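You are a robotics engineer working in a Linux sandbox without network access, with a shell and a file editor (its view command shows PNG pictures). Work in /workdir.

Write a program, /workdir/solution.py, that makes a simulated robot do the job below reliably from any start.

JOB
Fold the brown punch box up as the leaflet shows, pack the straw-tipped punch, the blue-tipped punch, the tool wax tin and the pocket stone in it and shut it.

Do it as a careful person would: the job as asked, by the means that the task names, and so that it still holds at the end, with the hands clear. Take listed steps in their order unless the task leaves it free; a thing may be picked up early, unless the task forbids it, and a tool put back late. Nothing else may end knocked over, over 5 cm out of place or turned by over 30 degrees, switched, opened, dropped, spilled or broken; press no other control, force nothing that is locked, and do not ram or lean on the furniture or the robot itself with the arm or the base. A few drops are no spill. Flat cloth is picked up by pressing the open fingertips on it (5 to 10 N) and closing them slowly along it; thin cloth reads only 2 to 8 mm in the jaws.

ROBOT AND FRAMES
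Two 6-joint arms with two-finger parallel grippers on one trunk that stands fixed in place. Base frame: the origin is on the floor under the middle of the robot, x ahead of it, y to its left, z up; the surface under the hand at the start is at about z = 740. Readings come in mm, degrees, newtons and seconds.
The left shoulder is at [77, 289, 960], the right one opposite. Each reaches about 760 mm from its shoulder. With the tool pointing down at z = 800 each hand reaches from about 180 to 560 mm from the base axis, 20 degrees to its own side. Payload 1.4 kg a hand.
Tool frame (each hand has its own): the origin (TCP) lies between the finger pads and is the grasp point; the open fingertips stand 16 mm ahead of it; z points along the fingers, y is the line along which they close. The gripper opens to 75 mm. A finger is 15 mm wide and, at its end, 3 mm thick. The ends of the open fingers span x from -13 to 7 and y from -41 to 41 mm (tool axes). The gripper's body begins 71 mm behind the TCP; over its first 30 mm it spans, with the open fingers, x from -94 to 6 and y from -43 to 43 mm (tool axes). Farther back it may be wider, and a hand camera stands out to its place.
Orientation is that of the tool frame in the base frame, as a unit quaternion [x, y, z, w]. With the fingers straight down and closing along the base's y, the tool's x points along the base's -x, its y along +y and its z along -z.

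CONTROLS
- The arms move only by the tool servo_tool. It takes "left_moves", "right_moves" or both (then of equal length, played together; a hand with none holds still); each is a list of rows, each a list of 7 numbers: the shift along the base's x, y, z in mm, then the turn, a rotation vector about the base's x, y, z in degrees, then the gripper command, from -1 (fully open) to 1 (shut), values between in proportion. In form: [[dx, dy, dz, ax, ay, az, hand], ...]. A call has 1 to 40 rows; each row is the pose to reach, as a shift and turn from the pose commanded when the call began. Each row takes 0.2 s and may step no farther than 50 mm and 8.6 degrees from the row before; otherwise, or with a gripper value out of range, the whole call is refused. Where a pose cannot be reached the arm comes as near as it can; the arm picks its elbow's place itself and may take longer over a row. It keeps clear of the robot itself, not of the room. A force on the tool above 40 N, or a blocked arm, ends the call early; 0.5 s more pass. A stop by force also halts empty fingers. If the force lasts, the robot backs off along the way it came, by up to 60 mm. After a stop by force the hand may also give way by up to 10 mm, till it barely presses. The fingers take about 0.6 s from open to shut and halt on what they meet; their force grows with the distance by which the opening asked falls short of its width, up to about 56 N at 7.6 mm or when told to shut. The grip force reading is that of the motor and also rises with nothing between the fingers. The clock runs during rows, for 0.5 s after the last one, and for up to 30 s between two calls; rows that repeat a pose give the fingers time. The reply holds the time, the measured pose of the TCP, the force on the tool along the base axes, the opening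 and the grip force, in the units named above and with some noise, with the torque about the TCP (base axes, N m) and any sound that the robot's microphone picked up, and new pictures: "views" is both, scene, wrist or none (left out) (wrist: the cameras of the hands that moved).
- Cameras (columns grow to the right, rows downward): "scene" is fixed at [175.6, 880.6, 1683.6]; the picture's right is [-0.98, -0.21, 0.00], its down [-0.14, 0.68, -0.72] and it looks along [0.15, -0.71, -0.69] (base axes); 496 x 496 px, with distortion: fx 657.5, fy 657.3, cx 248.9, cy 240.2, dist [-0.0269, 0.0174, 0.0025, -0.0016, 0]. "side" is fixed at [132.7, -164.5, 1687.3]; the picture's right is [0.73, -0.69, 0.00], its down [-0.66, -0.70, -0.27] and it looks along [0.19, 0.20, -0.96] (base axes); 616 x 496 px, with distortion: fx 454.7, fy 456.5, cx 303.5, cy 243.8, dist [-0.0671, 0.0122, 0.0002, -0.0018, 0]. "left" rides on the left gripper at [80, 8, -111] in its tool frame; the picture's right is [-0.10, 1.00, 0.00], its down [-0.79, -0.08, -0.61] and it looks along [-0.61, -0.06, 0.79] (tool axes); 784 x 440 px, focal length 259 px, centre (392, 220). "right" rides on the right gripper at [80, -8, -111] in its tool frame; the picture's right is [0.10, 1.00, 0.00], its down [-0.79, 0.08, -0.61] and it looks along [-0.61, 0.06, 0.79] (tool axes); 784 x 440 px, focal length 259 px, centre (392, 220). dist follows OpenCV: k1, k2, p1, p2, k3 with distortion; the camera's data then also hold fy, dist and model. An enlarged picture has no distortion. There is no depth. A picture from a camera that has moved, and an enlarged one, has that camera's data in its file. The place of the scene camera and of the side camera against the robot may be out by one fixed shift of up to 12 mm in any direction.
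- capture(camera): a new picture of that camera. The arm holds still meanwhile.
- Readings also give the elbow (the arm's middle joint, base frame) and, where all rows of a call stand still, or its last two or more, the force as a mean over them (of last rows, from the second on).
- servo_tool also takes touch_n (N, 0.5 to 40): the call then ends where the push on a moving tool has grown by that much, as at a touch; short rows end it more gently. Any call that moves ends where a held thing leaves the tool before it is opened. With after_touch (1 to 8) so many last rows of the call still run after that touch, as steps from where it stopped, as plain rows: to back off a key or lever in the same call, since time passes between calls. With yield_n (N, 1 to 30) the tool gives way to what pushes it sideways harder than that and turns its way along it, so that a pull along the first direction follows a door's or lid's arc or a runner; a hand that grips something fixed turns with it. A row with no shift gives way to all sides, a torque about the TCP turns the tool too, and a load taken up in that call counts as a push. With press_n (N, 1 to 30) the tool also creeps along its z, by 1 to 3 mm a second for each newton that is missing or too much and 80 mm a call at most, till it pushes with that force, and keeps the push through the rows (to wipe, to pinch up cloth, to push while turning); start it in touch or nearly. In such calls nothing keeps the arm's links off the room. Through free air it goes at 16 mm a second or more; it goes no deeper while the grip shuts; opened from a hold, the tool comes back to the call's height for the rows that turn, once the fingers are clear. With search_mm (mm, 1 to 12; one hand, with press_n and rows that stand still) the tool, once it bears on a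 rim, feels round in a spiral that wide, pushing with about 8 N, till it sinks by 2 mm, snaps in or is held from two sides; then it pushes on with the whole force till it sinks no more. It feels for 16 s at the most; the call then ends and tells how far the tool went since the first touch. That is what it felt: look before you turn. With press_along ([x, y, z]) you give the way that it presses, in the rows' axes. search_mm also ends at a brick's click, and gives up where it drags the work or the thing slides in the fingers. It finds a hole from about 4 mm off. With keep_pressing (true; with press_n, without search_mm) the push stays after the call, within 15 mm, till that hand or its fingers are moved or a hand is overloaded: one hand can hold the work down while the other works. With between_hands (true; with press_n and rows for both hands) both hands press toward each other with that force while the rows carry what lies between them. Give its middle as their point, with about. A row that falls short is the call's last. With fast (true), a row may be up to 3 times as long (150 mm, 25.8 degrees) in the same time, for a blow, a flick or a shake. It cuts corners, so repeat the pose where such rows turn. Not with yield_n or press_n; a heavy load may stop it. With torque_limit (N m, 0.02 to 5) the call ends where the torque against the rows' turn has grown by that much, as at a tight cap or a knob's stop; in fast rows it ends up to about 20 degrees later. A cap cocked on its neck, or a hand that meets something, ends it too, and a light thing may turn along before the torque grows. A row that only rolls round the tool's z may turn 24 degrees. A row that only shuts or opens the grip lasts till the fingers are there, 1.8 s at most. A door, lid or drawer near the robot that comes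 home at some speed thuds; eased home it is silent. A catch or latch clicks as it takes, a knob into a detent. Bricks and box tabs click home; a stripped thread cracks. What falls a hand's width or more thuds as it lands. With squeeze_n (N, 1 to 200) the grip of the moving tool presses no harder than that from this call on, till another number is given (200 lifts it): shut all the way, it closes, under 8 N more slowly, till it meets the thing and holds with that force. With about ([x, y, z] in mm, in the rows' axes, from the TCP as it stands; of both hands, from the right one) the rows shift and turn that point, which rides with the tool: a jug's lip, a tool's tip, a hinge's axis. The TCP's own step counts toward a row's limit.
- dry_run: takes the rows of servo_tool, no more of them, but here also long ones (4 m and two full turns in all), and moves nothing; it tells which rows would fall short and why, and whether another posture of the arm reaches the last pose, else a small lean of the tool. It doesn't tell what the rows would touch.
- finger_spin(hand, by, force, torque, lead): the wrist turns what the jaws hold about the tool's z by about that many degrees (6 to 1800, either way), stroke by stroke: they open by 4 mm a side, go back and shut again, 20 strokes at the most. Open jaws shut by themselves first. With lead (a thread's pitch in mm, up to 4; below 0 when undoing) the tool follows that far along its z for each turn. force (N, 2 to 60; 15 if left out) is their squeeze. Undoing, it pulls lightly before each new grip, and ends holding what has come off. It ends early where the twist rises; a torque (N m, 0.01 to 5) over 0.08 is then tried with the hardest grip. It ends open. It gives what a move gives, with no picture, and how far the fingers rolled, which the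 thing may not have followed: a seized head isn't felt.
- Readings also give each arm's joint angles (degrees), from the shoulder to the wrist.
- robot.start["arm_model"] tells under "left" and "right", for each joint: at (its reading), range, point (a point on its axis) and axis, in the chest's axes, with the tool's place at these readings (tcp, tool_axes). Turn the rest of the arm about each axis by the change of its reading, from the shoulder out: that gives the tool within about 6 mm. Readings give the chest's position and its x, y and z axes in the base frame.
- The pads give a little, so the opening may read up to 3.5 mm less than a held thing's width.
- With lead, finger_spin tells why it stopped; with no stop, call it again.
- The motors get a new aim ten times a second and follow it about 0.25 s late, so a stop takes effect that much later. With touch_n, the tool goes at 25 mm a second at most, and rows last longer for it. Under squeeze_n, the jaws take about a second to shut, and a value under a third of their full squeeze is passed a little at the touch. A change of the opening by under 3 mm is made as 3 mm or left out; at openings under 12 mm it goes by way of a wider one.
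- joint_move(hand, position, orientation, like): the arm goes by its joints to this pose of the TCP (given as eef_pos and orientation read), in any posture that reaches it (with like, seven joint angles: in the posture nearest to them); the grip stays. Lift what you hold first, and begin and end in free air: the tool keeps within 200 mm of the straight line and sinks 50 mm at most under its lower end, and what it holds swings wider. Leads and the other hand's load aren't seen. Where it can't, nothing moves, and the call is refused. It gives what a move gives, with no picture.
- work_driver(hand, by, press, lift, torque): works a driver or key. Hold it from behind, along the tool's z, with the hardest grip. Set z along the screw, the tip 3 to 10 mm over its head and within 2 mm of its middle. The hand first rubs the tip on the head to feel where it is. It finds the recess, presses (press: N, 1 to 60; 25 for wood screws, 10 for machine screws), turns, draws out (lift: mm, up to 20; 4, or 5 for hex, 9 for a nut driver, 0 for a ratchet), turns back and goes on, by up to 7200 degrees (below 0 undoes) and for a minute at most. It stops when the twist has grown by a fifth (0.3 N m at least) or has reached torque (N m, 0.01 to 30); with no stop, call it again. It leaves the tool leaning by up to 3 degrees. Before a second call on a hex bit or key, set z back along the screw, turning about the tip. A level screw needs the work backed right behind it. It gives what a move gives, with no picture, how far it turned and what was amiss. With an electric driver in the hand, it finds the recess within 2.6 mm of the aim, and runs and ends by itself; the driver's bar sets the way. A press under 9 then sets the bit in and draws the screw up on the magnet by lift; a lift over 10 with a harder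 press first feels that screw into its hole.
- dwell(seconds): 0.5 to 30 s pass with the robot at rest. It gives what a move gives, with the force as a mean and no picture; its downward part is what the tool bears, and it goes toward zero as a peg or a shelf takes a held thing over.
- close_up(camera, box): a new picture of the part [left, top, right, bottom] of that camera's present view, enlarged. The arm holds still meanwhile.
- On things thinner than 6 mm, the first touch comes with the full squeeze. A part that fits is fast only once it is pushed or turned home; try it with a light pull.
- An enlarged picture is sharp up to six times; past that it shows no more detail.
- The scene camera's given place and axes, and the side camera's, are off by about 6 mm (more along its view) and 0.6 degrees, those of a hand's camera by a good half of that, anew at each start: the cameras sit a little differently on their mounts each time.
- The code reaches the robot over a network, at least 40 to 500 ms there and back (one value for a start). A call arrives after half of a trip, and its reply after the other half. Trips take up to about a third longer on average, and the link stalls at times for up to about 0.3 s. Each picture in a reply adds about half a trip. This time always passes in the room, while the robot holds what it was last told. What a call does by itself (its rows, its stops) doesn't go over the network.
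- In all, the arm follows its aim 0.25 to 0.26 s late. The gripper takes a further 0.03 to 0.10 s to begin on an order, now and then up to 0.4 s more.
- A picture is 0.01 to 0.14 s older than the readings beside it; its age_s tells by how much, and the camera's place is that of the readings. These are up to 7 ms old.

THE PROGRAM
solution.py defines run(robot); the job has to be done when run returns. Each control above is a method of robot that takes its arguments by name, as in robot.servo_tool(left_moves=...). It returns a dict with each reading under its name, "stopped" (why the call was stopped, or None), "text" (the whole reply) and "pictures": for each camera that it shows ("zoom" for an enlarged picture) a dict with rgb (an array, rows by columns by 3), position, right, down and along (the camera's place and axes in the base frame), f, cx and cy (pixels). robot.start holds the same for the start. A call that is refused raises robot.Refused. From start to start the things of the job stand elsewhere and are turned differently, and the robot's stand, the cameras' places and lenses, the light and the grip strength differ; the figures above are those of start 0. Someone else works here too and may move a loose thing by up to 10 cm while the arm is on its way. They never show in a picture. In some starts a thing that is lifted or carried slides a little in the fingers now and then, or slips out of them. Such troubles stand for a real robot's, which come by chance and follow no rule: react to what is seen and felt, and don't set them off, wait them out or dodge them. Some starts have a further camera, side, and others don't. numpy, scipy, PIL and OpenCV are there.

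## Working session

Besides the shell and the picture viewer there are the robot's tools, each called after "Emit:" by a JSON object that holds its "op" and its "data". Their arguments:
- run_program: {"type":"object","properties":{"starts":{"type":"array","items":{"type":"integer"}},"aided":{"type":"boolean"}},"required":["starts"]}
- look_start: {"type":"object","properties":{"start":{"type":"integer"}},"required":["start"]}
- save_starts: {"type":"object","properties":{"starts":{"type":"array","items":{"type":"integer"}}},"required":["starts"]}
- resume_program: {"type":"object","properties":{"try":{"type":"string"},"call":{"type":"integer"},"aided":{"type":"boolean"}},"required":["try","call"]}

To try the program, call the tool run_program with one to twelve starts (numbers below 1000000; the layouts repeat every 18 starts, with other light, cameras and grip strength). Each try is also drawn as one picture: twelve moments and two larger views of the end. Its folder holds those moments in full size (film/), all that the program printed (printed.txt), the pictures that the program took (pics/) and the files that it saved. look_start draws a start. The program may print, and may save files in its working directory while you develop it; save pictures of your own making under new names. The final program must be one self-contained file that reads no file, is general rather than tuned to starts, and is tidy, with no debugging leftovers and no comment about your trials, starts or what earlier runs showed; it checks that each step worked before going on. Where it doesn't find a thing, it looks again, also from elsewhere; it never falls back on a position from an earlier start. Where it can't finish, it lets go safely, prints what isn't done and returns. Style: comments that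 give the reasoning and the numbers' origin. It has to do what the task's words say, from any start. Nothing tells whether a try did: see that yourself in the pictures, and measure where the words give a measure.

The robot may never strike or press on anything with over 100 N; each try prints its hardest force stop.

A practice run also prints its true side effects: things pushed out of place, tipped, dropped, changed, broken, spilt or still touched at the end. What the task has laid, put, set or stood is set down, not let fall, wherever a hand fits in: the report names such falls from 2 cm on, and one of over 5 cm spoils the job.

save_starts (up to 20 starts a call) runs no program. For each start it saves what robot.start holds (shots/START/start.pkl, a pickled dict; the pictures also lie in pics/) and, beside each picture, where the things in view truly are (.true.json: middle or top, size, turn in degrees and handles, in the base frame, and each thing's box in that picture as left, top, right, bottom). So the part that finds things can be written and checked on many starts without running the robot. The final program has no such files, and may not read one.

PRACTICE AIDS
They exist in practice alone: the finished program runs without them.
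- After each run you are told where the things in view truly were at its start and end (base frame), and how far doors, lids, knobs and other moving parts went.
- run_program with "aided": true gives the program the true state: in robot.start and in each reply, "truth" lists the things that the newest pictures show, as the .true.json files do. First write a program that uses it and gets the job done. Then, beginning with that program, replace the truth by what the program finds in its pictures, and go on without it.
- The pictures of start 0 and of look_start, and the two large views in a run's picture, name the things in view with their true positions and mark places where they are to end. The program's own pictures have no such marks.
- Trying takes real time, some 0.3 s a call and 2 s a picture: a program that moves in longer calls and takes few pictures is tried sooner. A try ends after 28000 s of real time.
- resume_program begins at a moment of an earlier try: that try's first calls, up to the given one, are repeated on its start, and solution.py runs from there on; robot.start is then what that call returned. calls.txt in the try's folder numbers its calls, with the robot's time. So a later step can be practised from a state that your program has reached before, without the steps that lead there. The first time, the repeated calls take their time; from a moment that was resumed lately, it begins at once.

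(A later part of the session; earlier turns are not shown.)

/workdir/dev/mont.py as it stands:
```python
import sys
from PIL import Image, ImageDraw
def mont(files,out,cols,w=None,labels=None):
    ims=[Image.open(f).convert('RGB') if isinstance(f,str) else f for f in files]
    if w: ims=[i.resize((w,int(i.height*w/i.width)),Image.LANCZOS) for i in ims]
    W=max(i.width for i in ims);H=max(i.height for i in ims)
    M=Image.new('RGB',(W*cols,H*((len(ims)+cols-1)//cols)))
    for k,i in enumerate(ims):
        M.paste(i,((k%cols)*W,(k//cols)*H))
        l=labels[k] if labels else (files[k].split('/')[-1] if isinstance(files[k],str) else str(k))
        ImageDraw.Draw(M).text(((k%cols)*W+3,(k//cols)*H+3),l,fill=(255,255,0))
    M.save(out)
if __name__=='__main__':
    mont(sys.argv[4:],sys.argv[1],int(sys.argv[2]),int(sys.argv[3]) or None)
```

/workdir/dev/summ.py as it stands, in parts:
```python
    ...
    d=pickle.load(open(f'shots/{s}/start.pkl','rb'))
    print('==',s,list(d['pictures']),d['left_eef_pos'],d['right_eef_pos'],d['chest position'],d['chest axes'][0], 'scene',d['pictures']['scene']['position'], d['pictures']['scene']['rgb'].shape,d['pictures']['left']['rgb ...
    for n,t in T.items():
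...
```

View /workdir/dev/m1.png

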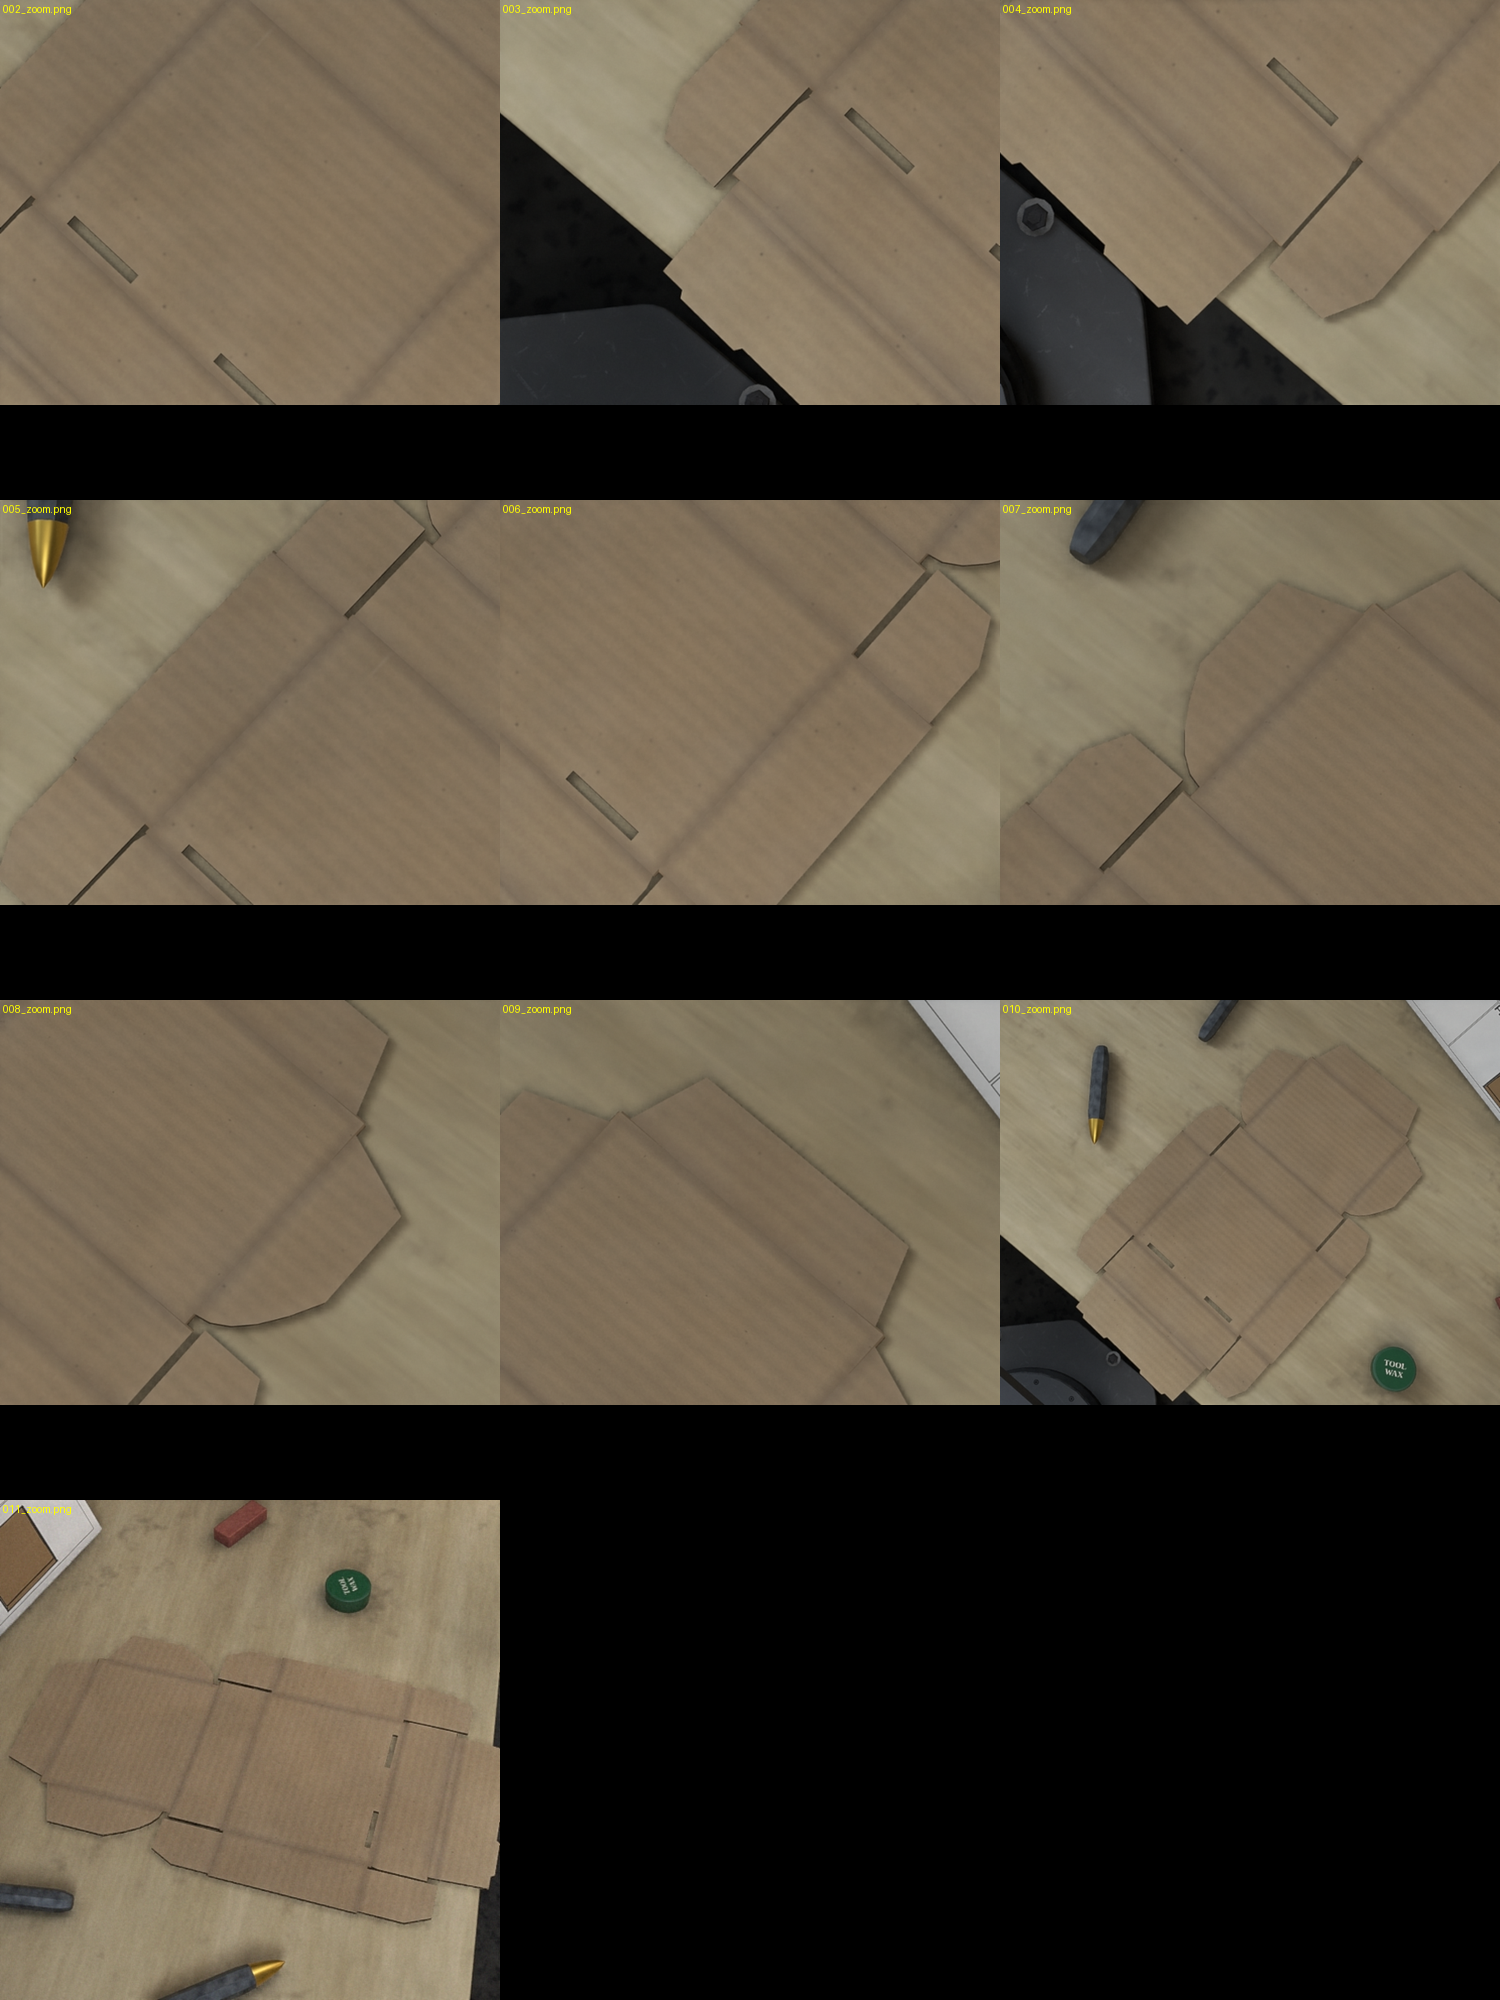

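View /workdir/dev/m2.png

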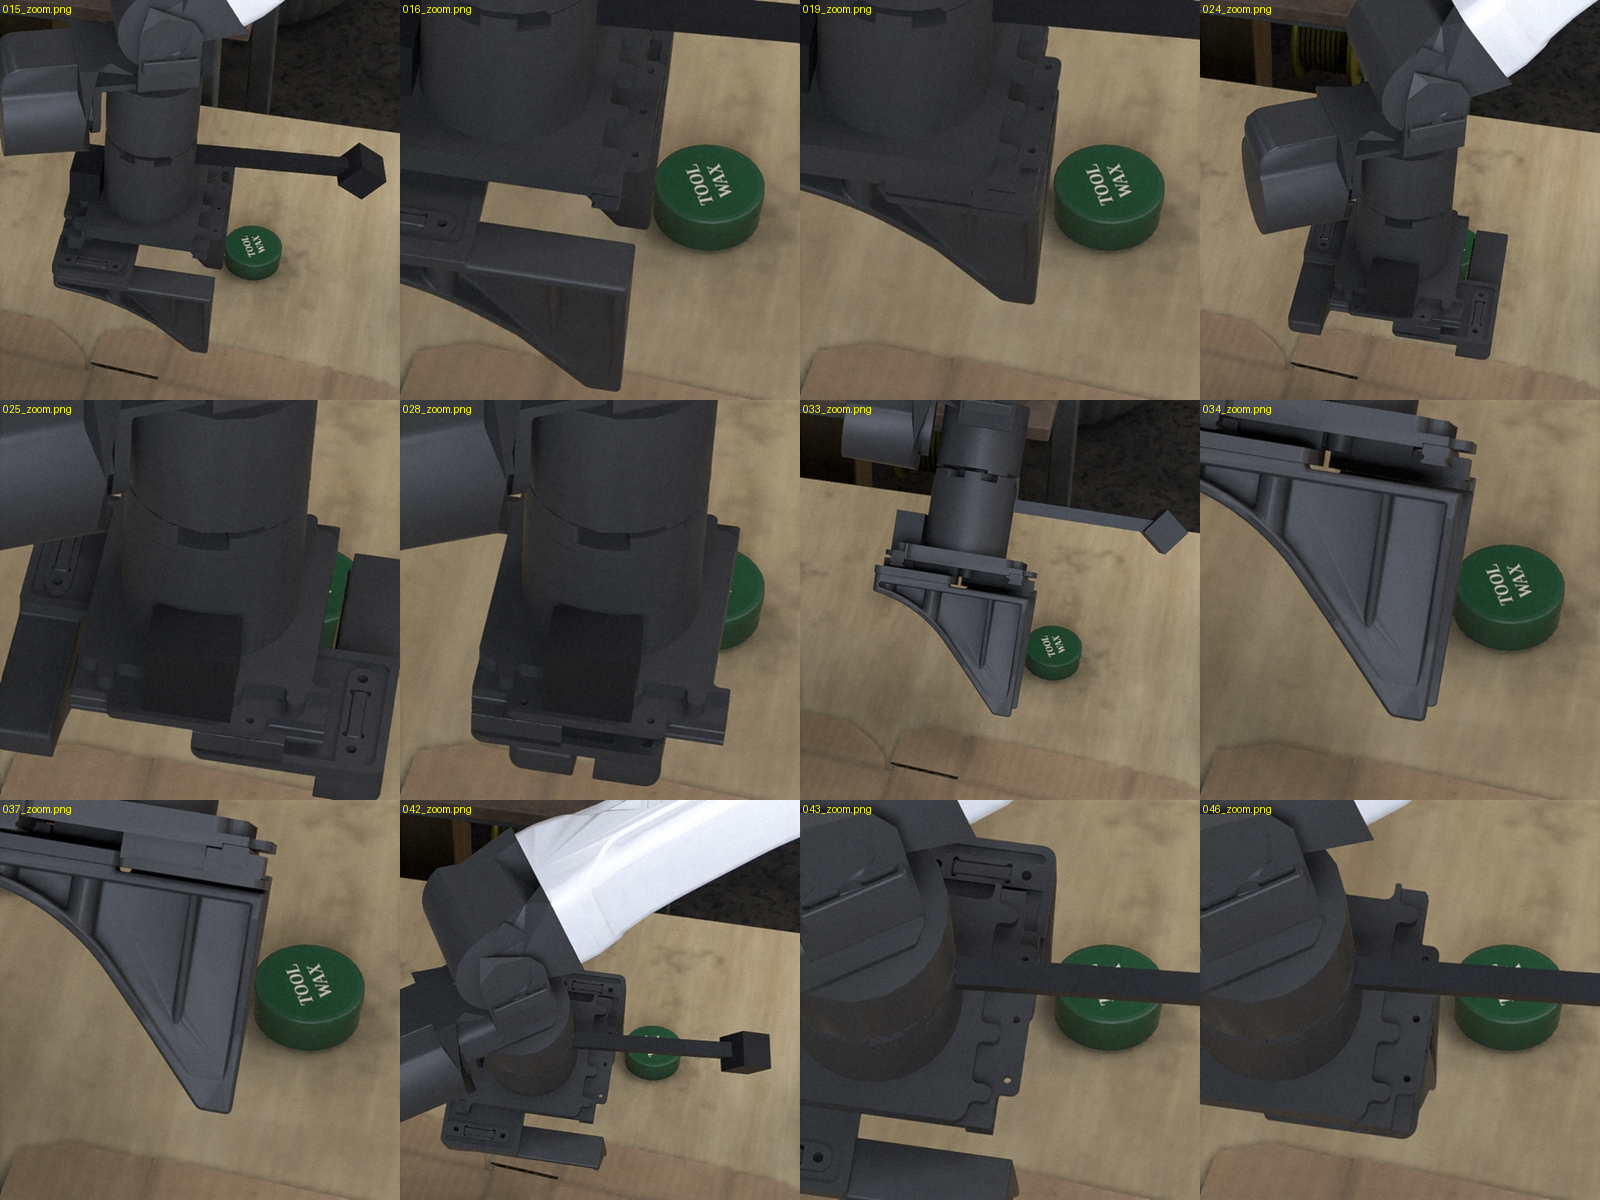

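```bash
cd /workdir; cat > dev/util.py <<'E'
import json,numpy as np,cv2
from PIL import Image
def load(path):
    p=json.load(open(path.replace('.png','.json')))
    for k in ('position','right','down','along','dist'):
        if k in p: p[k]=np.array(p[k],float)
    p['rgb']=np.array(Image.open(path).convert('RGB')); return p
def proj(p,P):
    d=np.asarray(P,float)-p['position']; z=d@p['along']
    x=(d@p['right'])/z; y=(d@p['down'])/z
    if 'dist' in p:
        k1,k2,p1,p2,k3=p['dist']; r2=x*x+y*y; g=1+k1*r2+k2*r2*r2+k3*r2**3
        x,y=x*g+2*p1*x*y+p2*(r2+2*x*x), y*g+p1*(r2+2*y*y)+2*p2*x*y
    return np.stack([p['cx']+p['f']*x,p['cy']+p.get('fy',p['f'])*y],-1)
def rect(p,O,ex,ey,xr,yr,s):
    X,Y=np.meshgrid(np.arange(xr[0],xr[1],1/s),np.arange(yr[1],yr[0],-1/s))
    P=np.asarray(O)+X[...,None]*np.asarray(ex)+Y[...,None]*np.asarray(ey)
    uv=(proj(p,P)-0.5).astype(np.float32)
    return cv2.remap(p['rgb'],uv[...,0],uv[...,1],cv2.INTER_LINEAR)
def grid(im,xr,yr,s,step=10,lab=20):
    o=im.copy()
    for x in range(int(np.ceil(xr[0]/step))*step,int(xr[1]),step):
        cv2.line(o,(int((x-xr[0])*s),0),(int((x-xr[0])*s),o.shape[0]),(0,255,255),1)
    for y in range(int(np.ceil(yr[0]/step))*step,int(yr[1]),step):
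        cv2.line(o,(0,int((yr[1]-y)*s)),(o.shape[1],int((yr[1]-y)*s)),(0,255,255),1)
    o=cv2.addWeighted(o,.2,im,.8,0)
    for x in range(int(np.ceil(xr[0]/lab))*lab,int(xr[1]),lab): cv2.putText(o,str(x),(int((x-xr[0])*s)+1,12),0,.4,(255,255,0))
    for y in range(int(np.ceil(yr[0]/lab))*lab,int(yr[1]),lab): cv2.putText(o,str(y),(1,int((yr[1]-y)*s)-1),0,.4,(255,255,0))
    return o
E
cat > dev/r1.py <<'E'
import sys; sys.path.insert(0,'dev')
from util import *
import glob
a=np.radians(-3.85); ex=np.array([np.cos(a),np.sin(a),0]); ey=np.array([-np.sin(a),np.cos(a),0])
xr=(-180,280);yr=(-135,135);s=4
acc=0;w=0
O=np.array([408,-72,743.])+ex*float(sys.argv[1])+ey*float(sys.argv[2])
for i in range(2,11):
    p=load(f'runs/003_start2/pics/{i:03d}_zoom.png')
    im=rect(p,O,ex,ey,xr,yr,s).astype(float); p['rgb']=np.full_like(p['rgb'],255); m=(rect(p,O,ex,ey,xr,yr,s)>254)*(1 if i<10 else .01)
    acc=acc+im*m;w=w+m
im=np.clip(acc/np.maximum(w,1e-6)*1.5,0,255).astype(np.uint8)
Image.fromarray(im).save('dev/blank.png')
Image.fromarray(grid(im,xr,yr,s)).save('dev/m1.png')
E
python3 dev/r1.py 0 0
```

```text
(no output)
```

View /workdir/dev/m1.png

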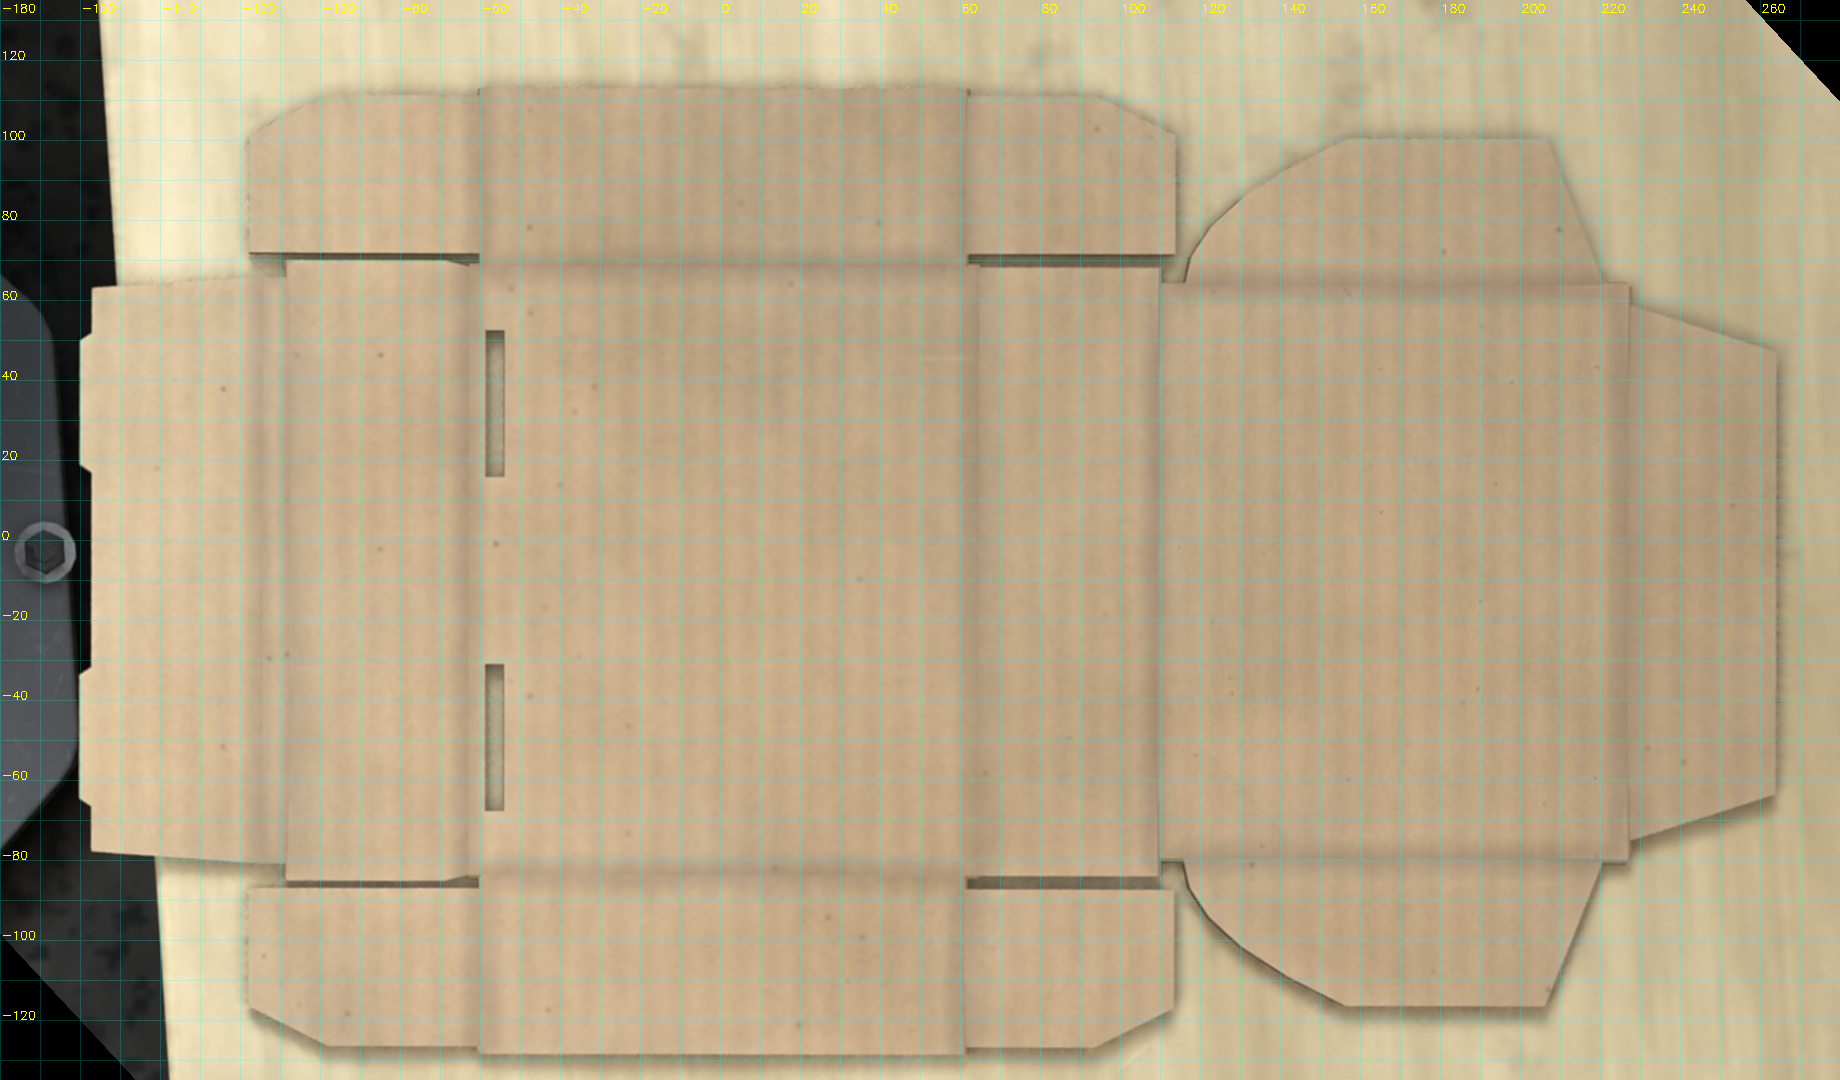

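```bash
cd /workdir; R=runs/003_start2; sed -n 19,60p $R/printed.txt; cat $R/calls.txt | head -20; python3 dev/mont.py dev/m2.png 2 0 $R/pics/017_right.png $R/pics/020_right.png $R/pics/026_right.png $R/pics/038_right.png
```

```text
chest position: [-0.2, -0.1, 959.9]
chest axes: [[1.0, -0.0002, 0.0], [0.0002, 1.0, 0.0], [0.0, 0.0, 1.0]]
time_s: 2.3
left_eef_pos: [287.7, 422.7, 976.2]
left_orientation: [0.0, 1.0, 0.01, -0.004]
left_wrist_force: [-0.1, 0.3, 0.7]
left_torque: [0.01, 0.0, 0.02]
left_opening: 75.0
left_gripper_force: 0.0
left_joint angles: [-23.7, 5.6, 0.0, 99.7, 74.7, 91.2, -23.6]
left_elbow: [102.0, 317.9, 1223.0]
right_eef_pos: [323.8, -466.1, 951.3]
right_orientation: [0.002, 1.0, -0.002, 0.003]
right_wrist_force: [-3.2, 2.2, -1.2]
right_torque: [-0.04, -0.03, -0.07]
right_opening: 75.0
right_gripper_force: 0.1
right_joint angles: [-28.4, 16.9, 0.0, 91.6, 71.1, 90.0, -28.2]
right_elbow: [145.0, -345.8, 1213.0]
right joints allow a turn about the tool's z of: [150.0, -90.0]
chest position: [-0.2, -0.1, 959.9]
chest axes: [[1.0, 0.0, 0.0], [0.0, 1.0, 0.0], [0.0, 0.0, 1.0]]
time_s: 6.5
left_eef_pos: [287.5, 423.0, 976.2]
left_orientation: [-0.001, 1.0, 0.01, -0.004]
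left_wrist_force: [0.5, -0.1, 0.0]
left_torque: [-0.04, -0.02, -0.02]
left_opening: 75.0
left_gripper_force: 0.1
left_joint angles: [-23.7, 5.6, 0.0, 99.7, 74.7, 91.2, -23.6]
left_elbow: [102.0, 317.9, 1223.0]
right_eef_pos: [429.7, -146.2, 851.9]
right_orientation: [-0.003, 1.0, 0.003, 0.006]
right_wrist_force: [-2.8, -0.9, -0.5]
right_torque: [0.05, 0.01, 0.04]
right_opening: 75.0
right_gripper_force: 0.0
right_joint angles: [20.4, 41.4, 0.0, 77.3, 60.5, 89.9, 19.9]
right_elbow: [243.1, -231.9, 1158.1]
chest position: [-0.2, -0.0, 959.9]
chest axes: [[1.0, 0.0001, 0.0], [-0.0001, 1.0, 0.0], [0.0, 0.0, 1.0]]
time_s: 7.5
1 2.3 s servo_tool
2 2.5 s close_up
3 2.7 s close_up
4 3.0 s close_up
5 3.3 s close_up
6 3.6 s close_up
7 3.9 s close_up
8 4.1 s close_up
9 4.4 s close_up
10 4.7 s close_up
11 5.0 s close_up
12 6.5 s joint_move
13 7.5 s joint_move
14 7.6 s close_up
15 7.9 s close_up
16 8.2 s capture
17 10.4 s servo_tool
18 10.7 s close_up
19 10.9 s capture
20 13.1 s servo_tool
```

View /workdir/dev/m2.png

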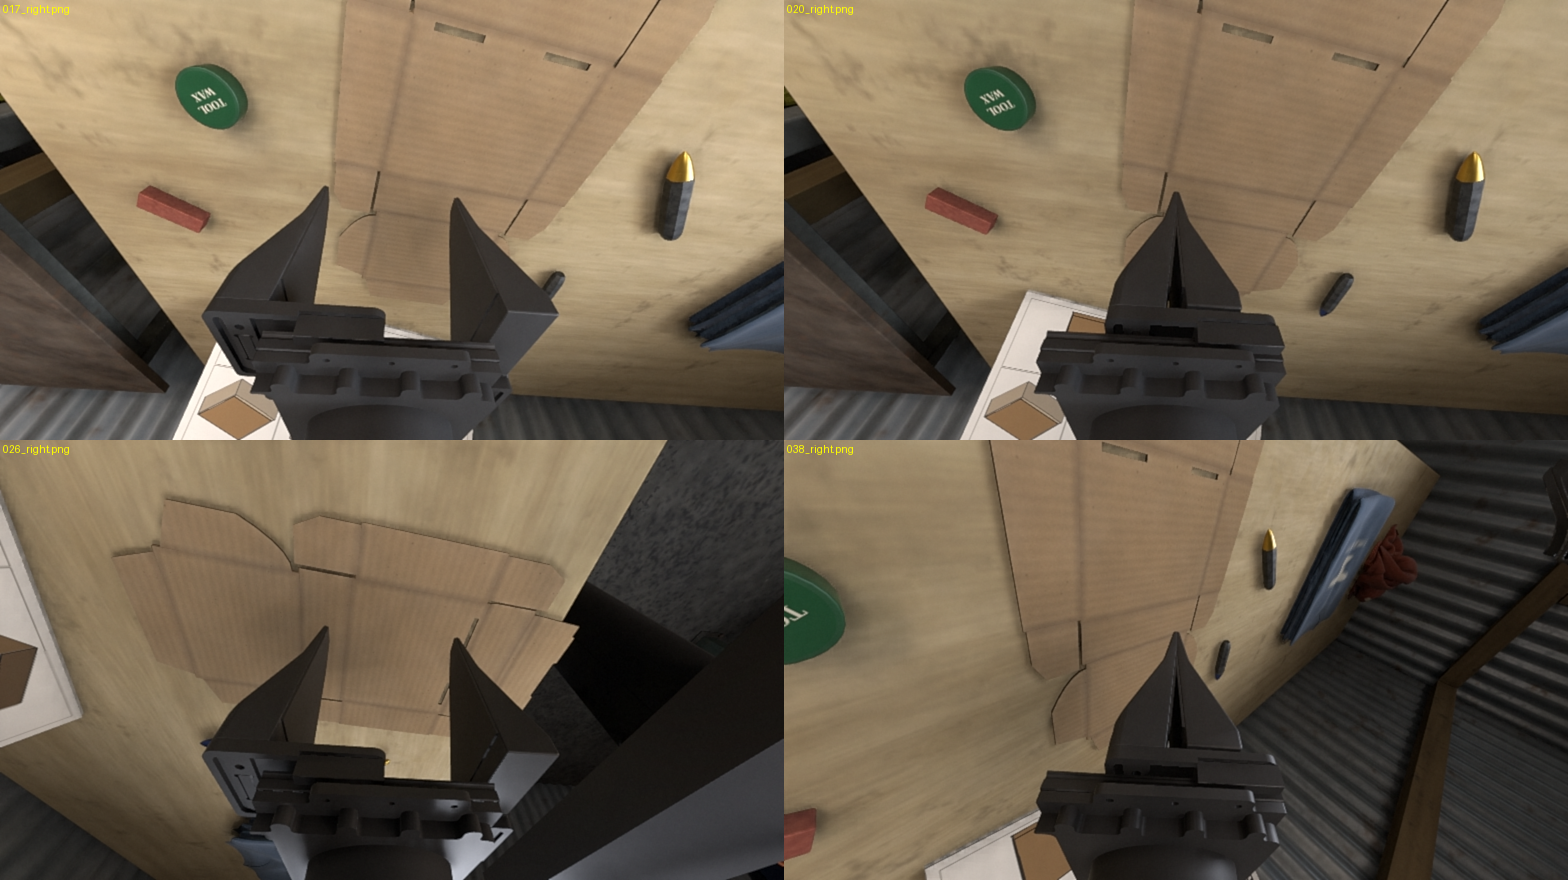

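```bash
cd /workdir; cat > dev/lib0.py <<'E'
import numpy as np, pickle
from scipy.spatial.transform import Rotation as Rot
DOWN=Rot.from_quat([0,1,0,0])
def E(ax,a): return Rot.from_euler(ax,a,degrees=True)
class Bot:
    def __init__(s,robot):
        s.r=robot; s.last=robot.start; s.log=[]; s.n=0
        s.cmd={h:[np.array(s.last[h+'_eef_pos'],float),Rot.from_quat(s.last[h+'_orientation'])] for h in('left','right')}
        s.grip={h:-1. for h in('left','right')}
    def call(s,name,**k):
        r=getattr(s.r,name)(**k); s.n+=1
        if 'left_eef_pos' in r: s.last=r
        s.log.append((s.n,name,k,{a:b for a,b in r.items() if a!='pictures'},{h:(c[0].copy(),c[1].as_quat()) for h,c in s.cmd.items()}))
        return r
    def save(s): pickle.dump((s.r.start.get('arm_model'),s.r.start.get('truth'),s.log),open('log.pkl','wb'))
    def pos(s,h): return np.array(s.last[h+'_eef_pos'],float)
    def rot(s,h): return Rot.from_quat(s.last[h+'_orientation'])
    def force(s,h): return np.array(s.last[h+'_wrist_force'],float)
    def path(s,step=30,rstep=7,hold=0,opts={},**hands):
        """hands: left=[(pos,rot,grip),...]"""
        n=max(len(v) for v in hands.values())
        rows={h:[] for h in hands}; cur={h:(s.cmd[h][0],s.cmd[h][1],s.grip[h]) for h in hands}
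        for i in range(n):
            tg={}
            for h,v in hands.items():
                w=list(v[min(i,len(v)-1)])+[None]*2
                tg[h]=tuple(cur[h][j] if w[j] is None else (np.array(w[j],float) if j==0 else w[j]) for j in range(3))
            m=max(max(np.linalg.norm(tg[h][0]-cur[h][0])/step,np.degrees((tg[h][1]*cur[h][1].inv()).magnitude())/rstep) for h in hands)
            m=max(1,int(np.ceil(m-1e-6)))
            for h in hands:
                rv=(tg[h][1]*cur[h][1].inv()).as_rotvec()
                for k in range(1,m+1):
                    rows[h].append((cur[h][0]+(tg[h][0]-cur[h][0])*k/m,Rot.from_rotvec(rv*k/m)*cur[h][1],tg[h][2]))
            cur=tg
        for h in hands: rows[h]+=[rows[h][-1]]*hold
        N=len(next(iter(rows.values())))
        for a in range(0,N,40):
            k={}
            for h in hands:
                p0,R0=s.cmd[h]; ch=rows[h][a:a+40]
                k[h+'_moves']=[[*map(float,p-p0),*map(float,(R*R0.inv()).as_rotvec(degrees=True)),float(g)] for p,R,g in ch]
                s.cmd[h]=[ch[-1][0],ch[-1][1]]; s.grip[h]=ch[-1][2]
            r=s.call('servo_tool',**k,**opts)
            if r['stopped']:
                print('STOP',r['stopped'])
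                for h in hands: s.cmd[h]=[s.pos(h),s.rot(h)]
                break
        return r
    def show(s,h,tag=''):
        print(tag,s.n,h,'cmd',s.cmd[h][0].round(1),'err',(s.pos(h)-s.cmd[h][0]).round(1),'rerr',(s.rot(h)*s.cmd[h][1].inv()).as_rotvec(degrees=True).round(1),'F',s.force(h),'open',s.last[h+'_opening'])
E
cat > solution.py <<'E'
import sys; sys.path.insert(0,'/workdir/dev')
from lib0 import *
def run(robot):
    b=Bot(robot)
    T={t['name']:t for t in robot.start['truth']}
    c=np.array(T['brown punch box']['centre'])
    rng=np.random.default_rng(1)
    b.path(left=[([300,400,950],DOWN,1)],right=[([300,-400,950],DOWN,1)],step=45)
    for h,sg in (('left',1),('right',-1)):
        for i in range(16):
            p=c+[rng.uniform(-40,120),sg*rng.uniform(-20,100),rng.uniform(50,130)]
            R=E('x',-sg*rng.uniform(-10,45))*E('y',rng.uniform(-30,20))*E('z',rng.uniform(-70,70))*DOWN
            if i<3: R=DOWN
            r=b.path(**{h:[(p,R,1)]},step=40,rstep=8,opts=dict(views='wrist'))
            b.show(h)
        b.path(**{h:[([300,sg*400,950],DOWN,1)]},step=45)
    b.save()
E
```

```text
(no output)
```

Emit:
{"op": "run_program", "data": {"starts": [2,13], "aided": true}}

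```text
start 2: the program ran to its end; ended at 71 s after 35 calls; force stops 0; side effects: none; picture: runs/004_start2/film.png
truly, at the start (base frame, mm): brown punch box middle [408.0, -72.0, 741.0], turned -94.0 degrees; straw-tipped punch middle [448.0, 144.0, 749.0], turned -144.0 degrees; brown punch box inside top [409.0, -72.0, 743.0], turned -94.0 degrees; blue-tipped punch middle [622.0, 100.0, 748.0], turned 5.0 degrees; tool wax tin middle [414.0, -290.0, 749.0], turned -63.0 degrees; pocket stone middle [538.0, -364.0, 748.0], turned 60.0 degrees; brown punch box right front ear middle [312.0, -165.0, 741.0], turned to -0.0 degrees (shut 90.0, open 0.0); brown punch box right side middle [401.0, -171.0, 741.0], turned to -0.0 degrees (shut 90.0, open 0.0); brown punch box front wall middle [321.0, -66.0, 741.0], turned to -0.0 degrees (shut 90.0, open 0.0); brown punch box wall top middle [295.0, -64.0, 741.0], turned to -0.0 degrees (shut 90.0, open 0.0); brown punch box right back ear middle [487.0, -176.0, 741.0], turned to 0.0 degrees (shut 90.0, open 0.0); brown punch box inner wall middle [270.0, -62.0, 741.0], turned to -0.0 degrees (shut 90.0, open 0.0); brown punch box back wall middle [494.0, -78.0, 741.0], turned to -0.0 degrees (shut 90.0, open 0.0); folded blue t-shirt middle [540.0, 508.0, 769.0], turned -89.0 degrees; brown punch box right lid wing middle [572.0, -172.0, 741.0], turned to 0.0 degrees (shut 90.0, open 0.0); brown punch box left front ear middle [325.0, 33.0, 741.0], turned to -0.0 degrees (shut 90.0, open 0.0)
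truly, at the end (base frame, mm): brown punch box middle [408.0, -72.0, 741.0], turned -94.0 degrees; straw-tipped punch middle [448.0, 144.0, 749.0], turned -144.0 degrees; brown punch box inside top [409.0, -72.0, 743.0], turned -94.0 degrees; blue-tipped punch middle [622.0, 100.0, 748.0], turned 5.0 degrees; tool wax tin middle [414.0, -290.0, 749.0], turned -63.0 degrees; pocket stone middle [538.0, -364.0, 748.0], turned 60.0 degrees; folded blue t-shirt middle [540.0, 508.0, 769.0], turned -89.0 degrees; folded blue t-shirt middle [536.0, 498.0, 749.0], turned -91.0 degrees; brown punch box right front ear middle [312.0, -165.0, 741.0], turned to -0.0 degrees (shut 90.0, open 0.0); brown punch box right side middle [401.0, -171.0, 741.0], turned to -0.0 degrees (shut 90.0, open 0.0); brown punch box right back ear middle [487.0, -176.0, 741.0], turned to 0.0 degrees (shut 90.0, open 0.0)
truly, parts that move: brown punch box right front ear turns from 90 (shut) to 0 (open) degrees: -0 at the start, -0 to -0 on the way, -0 at the end; brown punch box right side turns from 90 (shut) to 0 (open) degrees: -0 at the start, -0 to -0 on the way, -0 at the end; brown punch box front wall turns from 90 (shut) to 0 (open) degrees: -0 at the start, -0 to -0 on the way, -0 at the end; brown punch box wall top turns from 90 (shut) to 0 (open) degrees: -0 at the start, -0 to -0 on the way, -0 at the end; brown punch box right back ear turns from 90 (shut) to 0 (open) degrees: 0 at the start, 0 to 0 on the way, 0 at the end; brown punch box inner wall turns from 90 (shut) to 0 (open) degrees: -0 at the start, -0 to -0 on the way, -0 at the end; brown punch box back wall turns from 90 (shut) to 0 (open) degrees: -0 at the start, -0 to -0 on the way, -0 at the end; brown punch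 box right lid wing turns from 90 (shut) to 0 (open) degrees: 0 at the start, 0 to 0 on the way, 0 at the end
9 -0.5] open 0.0
 11 left cmd [398.6 -82.2 859.4] err [-39.8  52.3 -24.7] rerr [-0.4 -0.3  0.5] F [-3.7  1.   1.2] open 0.0
 12 left cmd [411.8 -91.1 842.7] err [-41.1  51.6 -23.6] rerr [-0.4  0.1  0.6] F [-6.8  3.8  0.6] open 0.0
 13 left cmd [402.4 -15.3 855.4] err [-43.1  51.5 -27.5] rerr [-0.1  0.1 -0.3] F [ 3.1 -0.9 -1.9] open 0.0
 14 left cmd [511.2 -41.3 838.2] err [-39.6  47.3 -20. ] rerr [-1.8 -2.8 -0.9] F [ 3.7 -2.6 -0.5] open 0.0
 15 left cmd [500.3  14.3 843.8] err [-41.1  50.6 -28.2] rerr [-1.6 -0.5 -0.4] F [ 6.1 -3.3 -0.4] open 0.0
 16 left cmd [501.  -84.5 857. ] err [-44.8  52.1 -22.8] rerr [-1.8 -0.1 -1. ] F [-3.8  4.6 -0.2] open 0.0
 17 left cmd [478.6 -70.6 822.7] err [-42.8  53.1 -21.7] rerr [-1.3  0.  -0.8] F [-0.3  1.   0.6] open 0.0
 19 right cmd [ 384.9 -128.   821.4] err [-3.5  1.2  0.7] rerr [0.2 0.3 0.2] F [-4.9 -3.5 -0.8] open 0.0
 20 right cmd [ 506.8 -127.9  855.8] err [0.2 2.8 0.8] rerr [ 0.5 -1.   0. ] F [ 3.8  0.7 -2. ] open 0.0
 21 right cmd [527.4 -81.2 811.5] err [-20.7 -43.9  44.7] rerr [ 0.5 -0.8  0. ] F [-0.6 -0.3 -0.6] open 0.0
 22 right cmd [479.7 -67.4 821.1] err [-22.3 -47.1  40.6] rerr [-0.3 -0.2  0.2] F [9.  3.  0.9] open 0.0
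 23 right cmd [ 461.8 -152.8  849.1] err [-23.5 -45.5  41.7] rerr [0.2 0.1 0.1] F [3.8 0.4 0.6] open 0.0
 24 right cmd [385.6 -76.4 813.7] err [-23.3 -47.   42.2] rerr [ 0.1  0.1 -0.2] F [-2.9 -2.2 -0.3] open 0.0
 25 right cmd [ 523.5 -145.   854.3] err [-22.2 -47.2  44.1] rerr [ 0.1 -0.5 -0.1] F [4.  1.3 0.1] open 0.0
 26 right cmd [ 478.3 -112.   797.2] err [-22.4 -47.6  42.1] rerr [ 0.1 -0.   0.1] F [ 1.3 -0.6 -0.5] open 0.0
 27 right cmd [ 449.  -146.2  814.6] err [-23.6 -47.2  43.7] rerr [-0.5 -0.2 -0.2] F [-3.1  0.9  0.2] open 0.0
 28 right cmd [ 522.4 -100.2  814.6] err [-22.5 -50.3  41.8] rerr [ 0.   0.2 -0.5] F [-3.   0.3  0. ] open 0.0
 29 right cmd [398.1 -99.1 809.6] err [-19.3 -46.5  42.5] rerr [ 0.4 -0.  -0.2] F [ 4.8  1.3 -1.1] open 0.0
 30 right cmd [ 468.  -135.2  832.7] err [-22.1 -47.8  45.1] rerr [ 0.4 -0.1  0.2] F [-5.8 -1.6 -1. ] open 0.0
 31 right cmd [ 400.2 -170.6  851.7] err [-21.1 -47.6  40.6] rerr [-0.  -0.5  0.4] F [-3.2  0.5 -0.3] open 0.0
 32 right cmd [ 429.  -112.5  792.3] err [-20.7 -49.1  42.3] rerr [-0.1 -0.7  0. ] F [-5.  -0.7 -0.2] open 0.0
 33 right cmd [ 487.7 -105.1  807.7] err [-21.8 -47.6  40.8] rerr [-0.4  0.2 -0.2] F [0.5 1.3 0.4] open 0.0
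 34 right cmd [527.8 -83.5 858.9] err [-29.  -50.7  36.8] rerr [ 3.5 -1.4 -7.8] F [ 1.6  0.  -0.2] open 0.0

start 13: the program ran to its end; ended at 68 s after 35 calls; force stops 0; side effects: none; picture: runs/004_start13/film.png
truly, at the start (base frame, mm): brown punch box middle [360.0, -50.0, 741.0], turned -93.0 degrees; straw-tipped punch middle [471.0, 128.0, 749.0], turned -31.0 degrees; brown punch box inside top [361.0, -50.0, 743.0], turned -93.0 degrees; blue-tipped punch middle [395.0, 243.0, 748.0], turned -146.0 degrees; tool wax tin middle [406.0, -231.0, 749.0], turned -53.0 degrees; pocket stone middle [499.0, -212.0, 748.0], turned -100.0 degrees; brown punch box right side middle [354.0, -149.0, 741.0], turned to -0.0 degrees (shut 90.0, open 0.0); brown punch box left front ear middle [276.0, 54.0, 741.0], turned to -0.0 degrees (shut 90.0, open 0.0); brown punch box left side middle [365.0, 49.0, 741.0], turned to -0.0 degrees (shut 90.0, open 0.0); brown punch box right back ear middle [440.0, -154.0, 741.0], turned to 0.0 degrees (shut 90.0, open 0.0); brown punch box right front ear middle [265.0, -144.0, 741.0], turned to -0.0 degrees (shut 90.0, open 0.0); brown punch box left back ear middle [451.0, 44.0, 741.0], turned to 0.0 degrees (shut 90.0, open 0.0); brown punch box front wall middle [273.0, -45.0, 741.0], turned to -0.0 degrees (shut 90.0, open 0.0); brown punch box back wall middle [446.0, -55.0, 741.0], turned to -0.0 degrees (shut 90.0, open 0.0); brown punch box wall top middle [247.0, -44.0, 741.0], turned to -0.0 degrees (shut 90.0, open 0.0); brown punch box inner wall middle [222.0, -42.0, 741.0], turned to -0.0 degrees (shut 90.0, open 0.0)
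truly, at the end (base frame, mm): brown punch box middle [360.0, -50.0, 741.0], turned -93.0 degrees; straw-tipped punch middle [471.0, 128.0, 749.0], turned -31.0 degrees; brown punch box inside top [361.0, -50.0, 743.0], turned -93.0 degrees; blue-tipped punch middle [395.0, 243.0, 748.0], turned -146.0 degrees; tool wax tin middle [406.0, -231.0, 749.0], turned -53.0 degrees; pocket stone middle [499.0, -212.0, 748.0], turned -100.0 degrees; folded blue t-shirt middle [490.0, 508.0, 769.0], turned -89.0 degrees; folded blue t-shirt middle [486.0, 498.0, 749.0], turned -91.0 degrees; brown punch box right side middle [354.0, -149.0, 741.0], turned to -0.0 degrees (shut 90.0, open 0.0); brown punch box right front ear middle [265.0, -144.0, 741.0], turned to -0.0 degrees (shut 90.0, open 0.0); brown punch box right back ear middle [440.0, -154.0, 741.0], turned to 0.0 degrees (shut 90.0, open 0.0); brown punch box right lid wing middle [525.0, -148.0, 741.0], turned to 0.0 degrees (shut 90.0, open 0.0); brown punch box front wall middle [273.0, -45.0, 741.0], turned to -0.0 degrees (shut 90.0, open 0.0); brown punch box wall top middle [247.0, -44.0, 741.0], turned to -0.0 degrees (shut 90.0, open 0.0); brown punch box left front ear middle [276.0, 54.0, 741.0], turned to -0.0 degrees (shut 90.0, open 0.0); brown punch box inner wall middle [222.0, -42.0, 741.0], turned to -0.0 degrees (shut 90.0, open 0.0)
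truly, parts that move: brown punch box right side turns from 90 (shut) to 0 (open) degrees: -0 at the start, -0 to -0 on the way, -0 at the end; brown punch box left front ear turns from 90 (shut) to 0 (open) degrees: -0 at the start, -0 to -0 on the way, -0 at the end; brown punch box left side turns from 90 (shut) to 0 (open) degrees: -0 at the start, -0 to -0 on the way, -0 at the end; brown punch box right back ear turns from 90 (shut) to 0 (open) degrees: 0 at the start, 0 to 0 on the way, 0 at the end; brown punch box right front ear turns from 90 (shut) to 0 (open) degrees: -0 at the start, -0 to -0 on the way, -0 at the end; brown punch box left back ear turns from 90 (shut) to 0 (open) degrees: 0 at the start, 0 to 0 on the way, 0 at the end; brown punch box front wall turns from 90 (shut) to 0 (open) degrees: -0 at the start, -0 to -0 on the way, -0 at the end; brown punch box back wall turns from 90 (shut) to 0 (open) degrees: -0 at the start, -0 to -0 on the way, -0 at the end
7  28.4 845.7] err [-8.9  9.7 -8. ] rerr [ 0.6 -0.2 -0. ] F [ 3.9 -2.  -1.1] open 0.0
 11 left cmd [350.6 -60.2 859.4] err [-9.8 13.3 -3.8] rerr [-0.1 -0.3  0.6] F [-4.   2.5 -0.5] open 0.0
 12 left cmd [363.8 -69.1 842.7] err [-9.7 11.9 -2.9] rerr [-0.5 -0.1  0.2] F [-2.2  2.3 -1.8] open 0.0
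 13 left cmd [354.4   6.7 855.4] err [-10.3  11.1  -7.2] rerr [-0.2 -0.1 -0.2] F [ 4.4 -2.3 -1.9] open 0.0
 14 left cmd [463.2 -19.3 838.2] err [ 0.   2.3 -3.3] rerr [-3.5 -5.1 -1.9] F [-8.5  6.  -1.1] open 0.0
 15 left cmd [452.3  36.3 843.8] err [  7.4   1.8 -11.7] rerr [-4.5 -4.  -1. ] F [-4.8  2.6 -1. ] open 0.0
 16 left cmd [453.  -62.5 857. ] err [-13.6  29.2  -8.2] rerr [-2.6  3.9 -4.3] F [-0.8  1.3 -0.1] open 0.0
 17 left cmd [430.6 -48.6 822.7] err [-16.7  33.6 -10.1] rerr [-2.   4.9 -4.3] F [ 6.6 -6.  -0.3] open 0.0
 19 right cmd [ 336.9 -106.   821.4] err [-2.9  0.8  2.1] rerr [0.1 0.5 0.1] F [-4.5 -4.4  0.4] open 0.0
 20 right cmd [ 458.8 -105.9  855.8] err [-2.1  1.6 -0. ] rerr [ 0.2  0.  -0.1] F [-7.8 -3.3 -1.2] open 0.0
 21 right cmd [479.4 -59.2 811.5] err [-2.6 -1.7 -0.9] rerr [0.  0.6 0.1] F [-6.4 -3.7  0.1] open 0.0
 22 right cmd [431.7 -45.4 821.1] err [-4.1 -1.5 -6.4] rerr [-0.5  0.3  0.4] F [ 4.   2.3 -0.7] open 0.0
 23 right cmd [ 413.8 -130.8  849.1] err [-3.   1.5 -3. ] rerr [-0.2  0.5  0.6] F [5.8 0.9 0. ] open 0.0
 24 right cmd [337.6 -54.4 813.7] err [0.3 2.  0.1] rerr [0.2 0.4 0.2] F [ 3.6  3.4 -0.1] open 0.0
 25 right cmd [ 475.5 -123.   854.3] err [-0.5 -0.3  1.6] rerr [-0.  -0.1 -0.2] F [-5.8 -0.3  0. ] open 0.0
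 26 right cmd [430.3 -90.  797.2] err [-0.1 -0.3 -2.3] rerr [0.1 0.4 0.3] F [ 3.2  1.4 -1.5] open 0.0
 27 right cmd [ 401.  -124.2  814.6] err [-0.4  1.3  0.1] rerr [-0.2  0.2  0.1] F [-1.1  1.4 -0.3] open 0.0
 28 right cmd [474.4 -78.2 814.6] err [ 1.7 -0.2  3.2] rerr [ 0.3 -0.4 -0.5] F [0.4 0.  1.1] open 0.0
 29 right cmd [350.1 -77.1 809.6] err [0.1 1.4 0.2] rerr [ 0.1 -0.1 -0.3] F [ 1.8  1.4 -2.1] open 0.0
 30 right cmd [ 420.  -113.2  832.7] err [-1.7 -0.8  1.4] rerr [ 0.3 -0.  -0.4] F [-5.4 -3.1 -0.4] open 0.0
 31 right cmd [ 352.2 -148.6  851.7] err [-0.4  0.6 -2.3] rerr [-0.4  0.1  0.4] F [-3.4 -0.1 -0.2] open 0.0
 32 right cmd [381.  -90.5 792.3] err [-0.4 -2.2  0.7] rerr [-0.2 -0.2  0.1] F [-4.  -1.7  1.3] open 0.0
 33 right cmd [439.7 -83.1 807.7] err [-0.   0.7 -1.3] rerr [-0.2  0.4  0.5] F [1.9 0.4 0.5] open 0.0
 34 right cmd [479.8 -61.5 858.9] err [-4.9 -2.2 -4.6] rerr [ 0.1  0.7 -1.8] F [ 5.3  2.  -1.2] open 0.0
```

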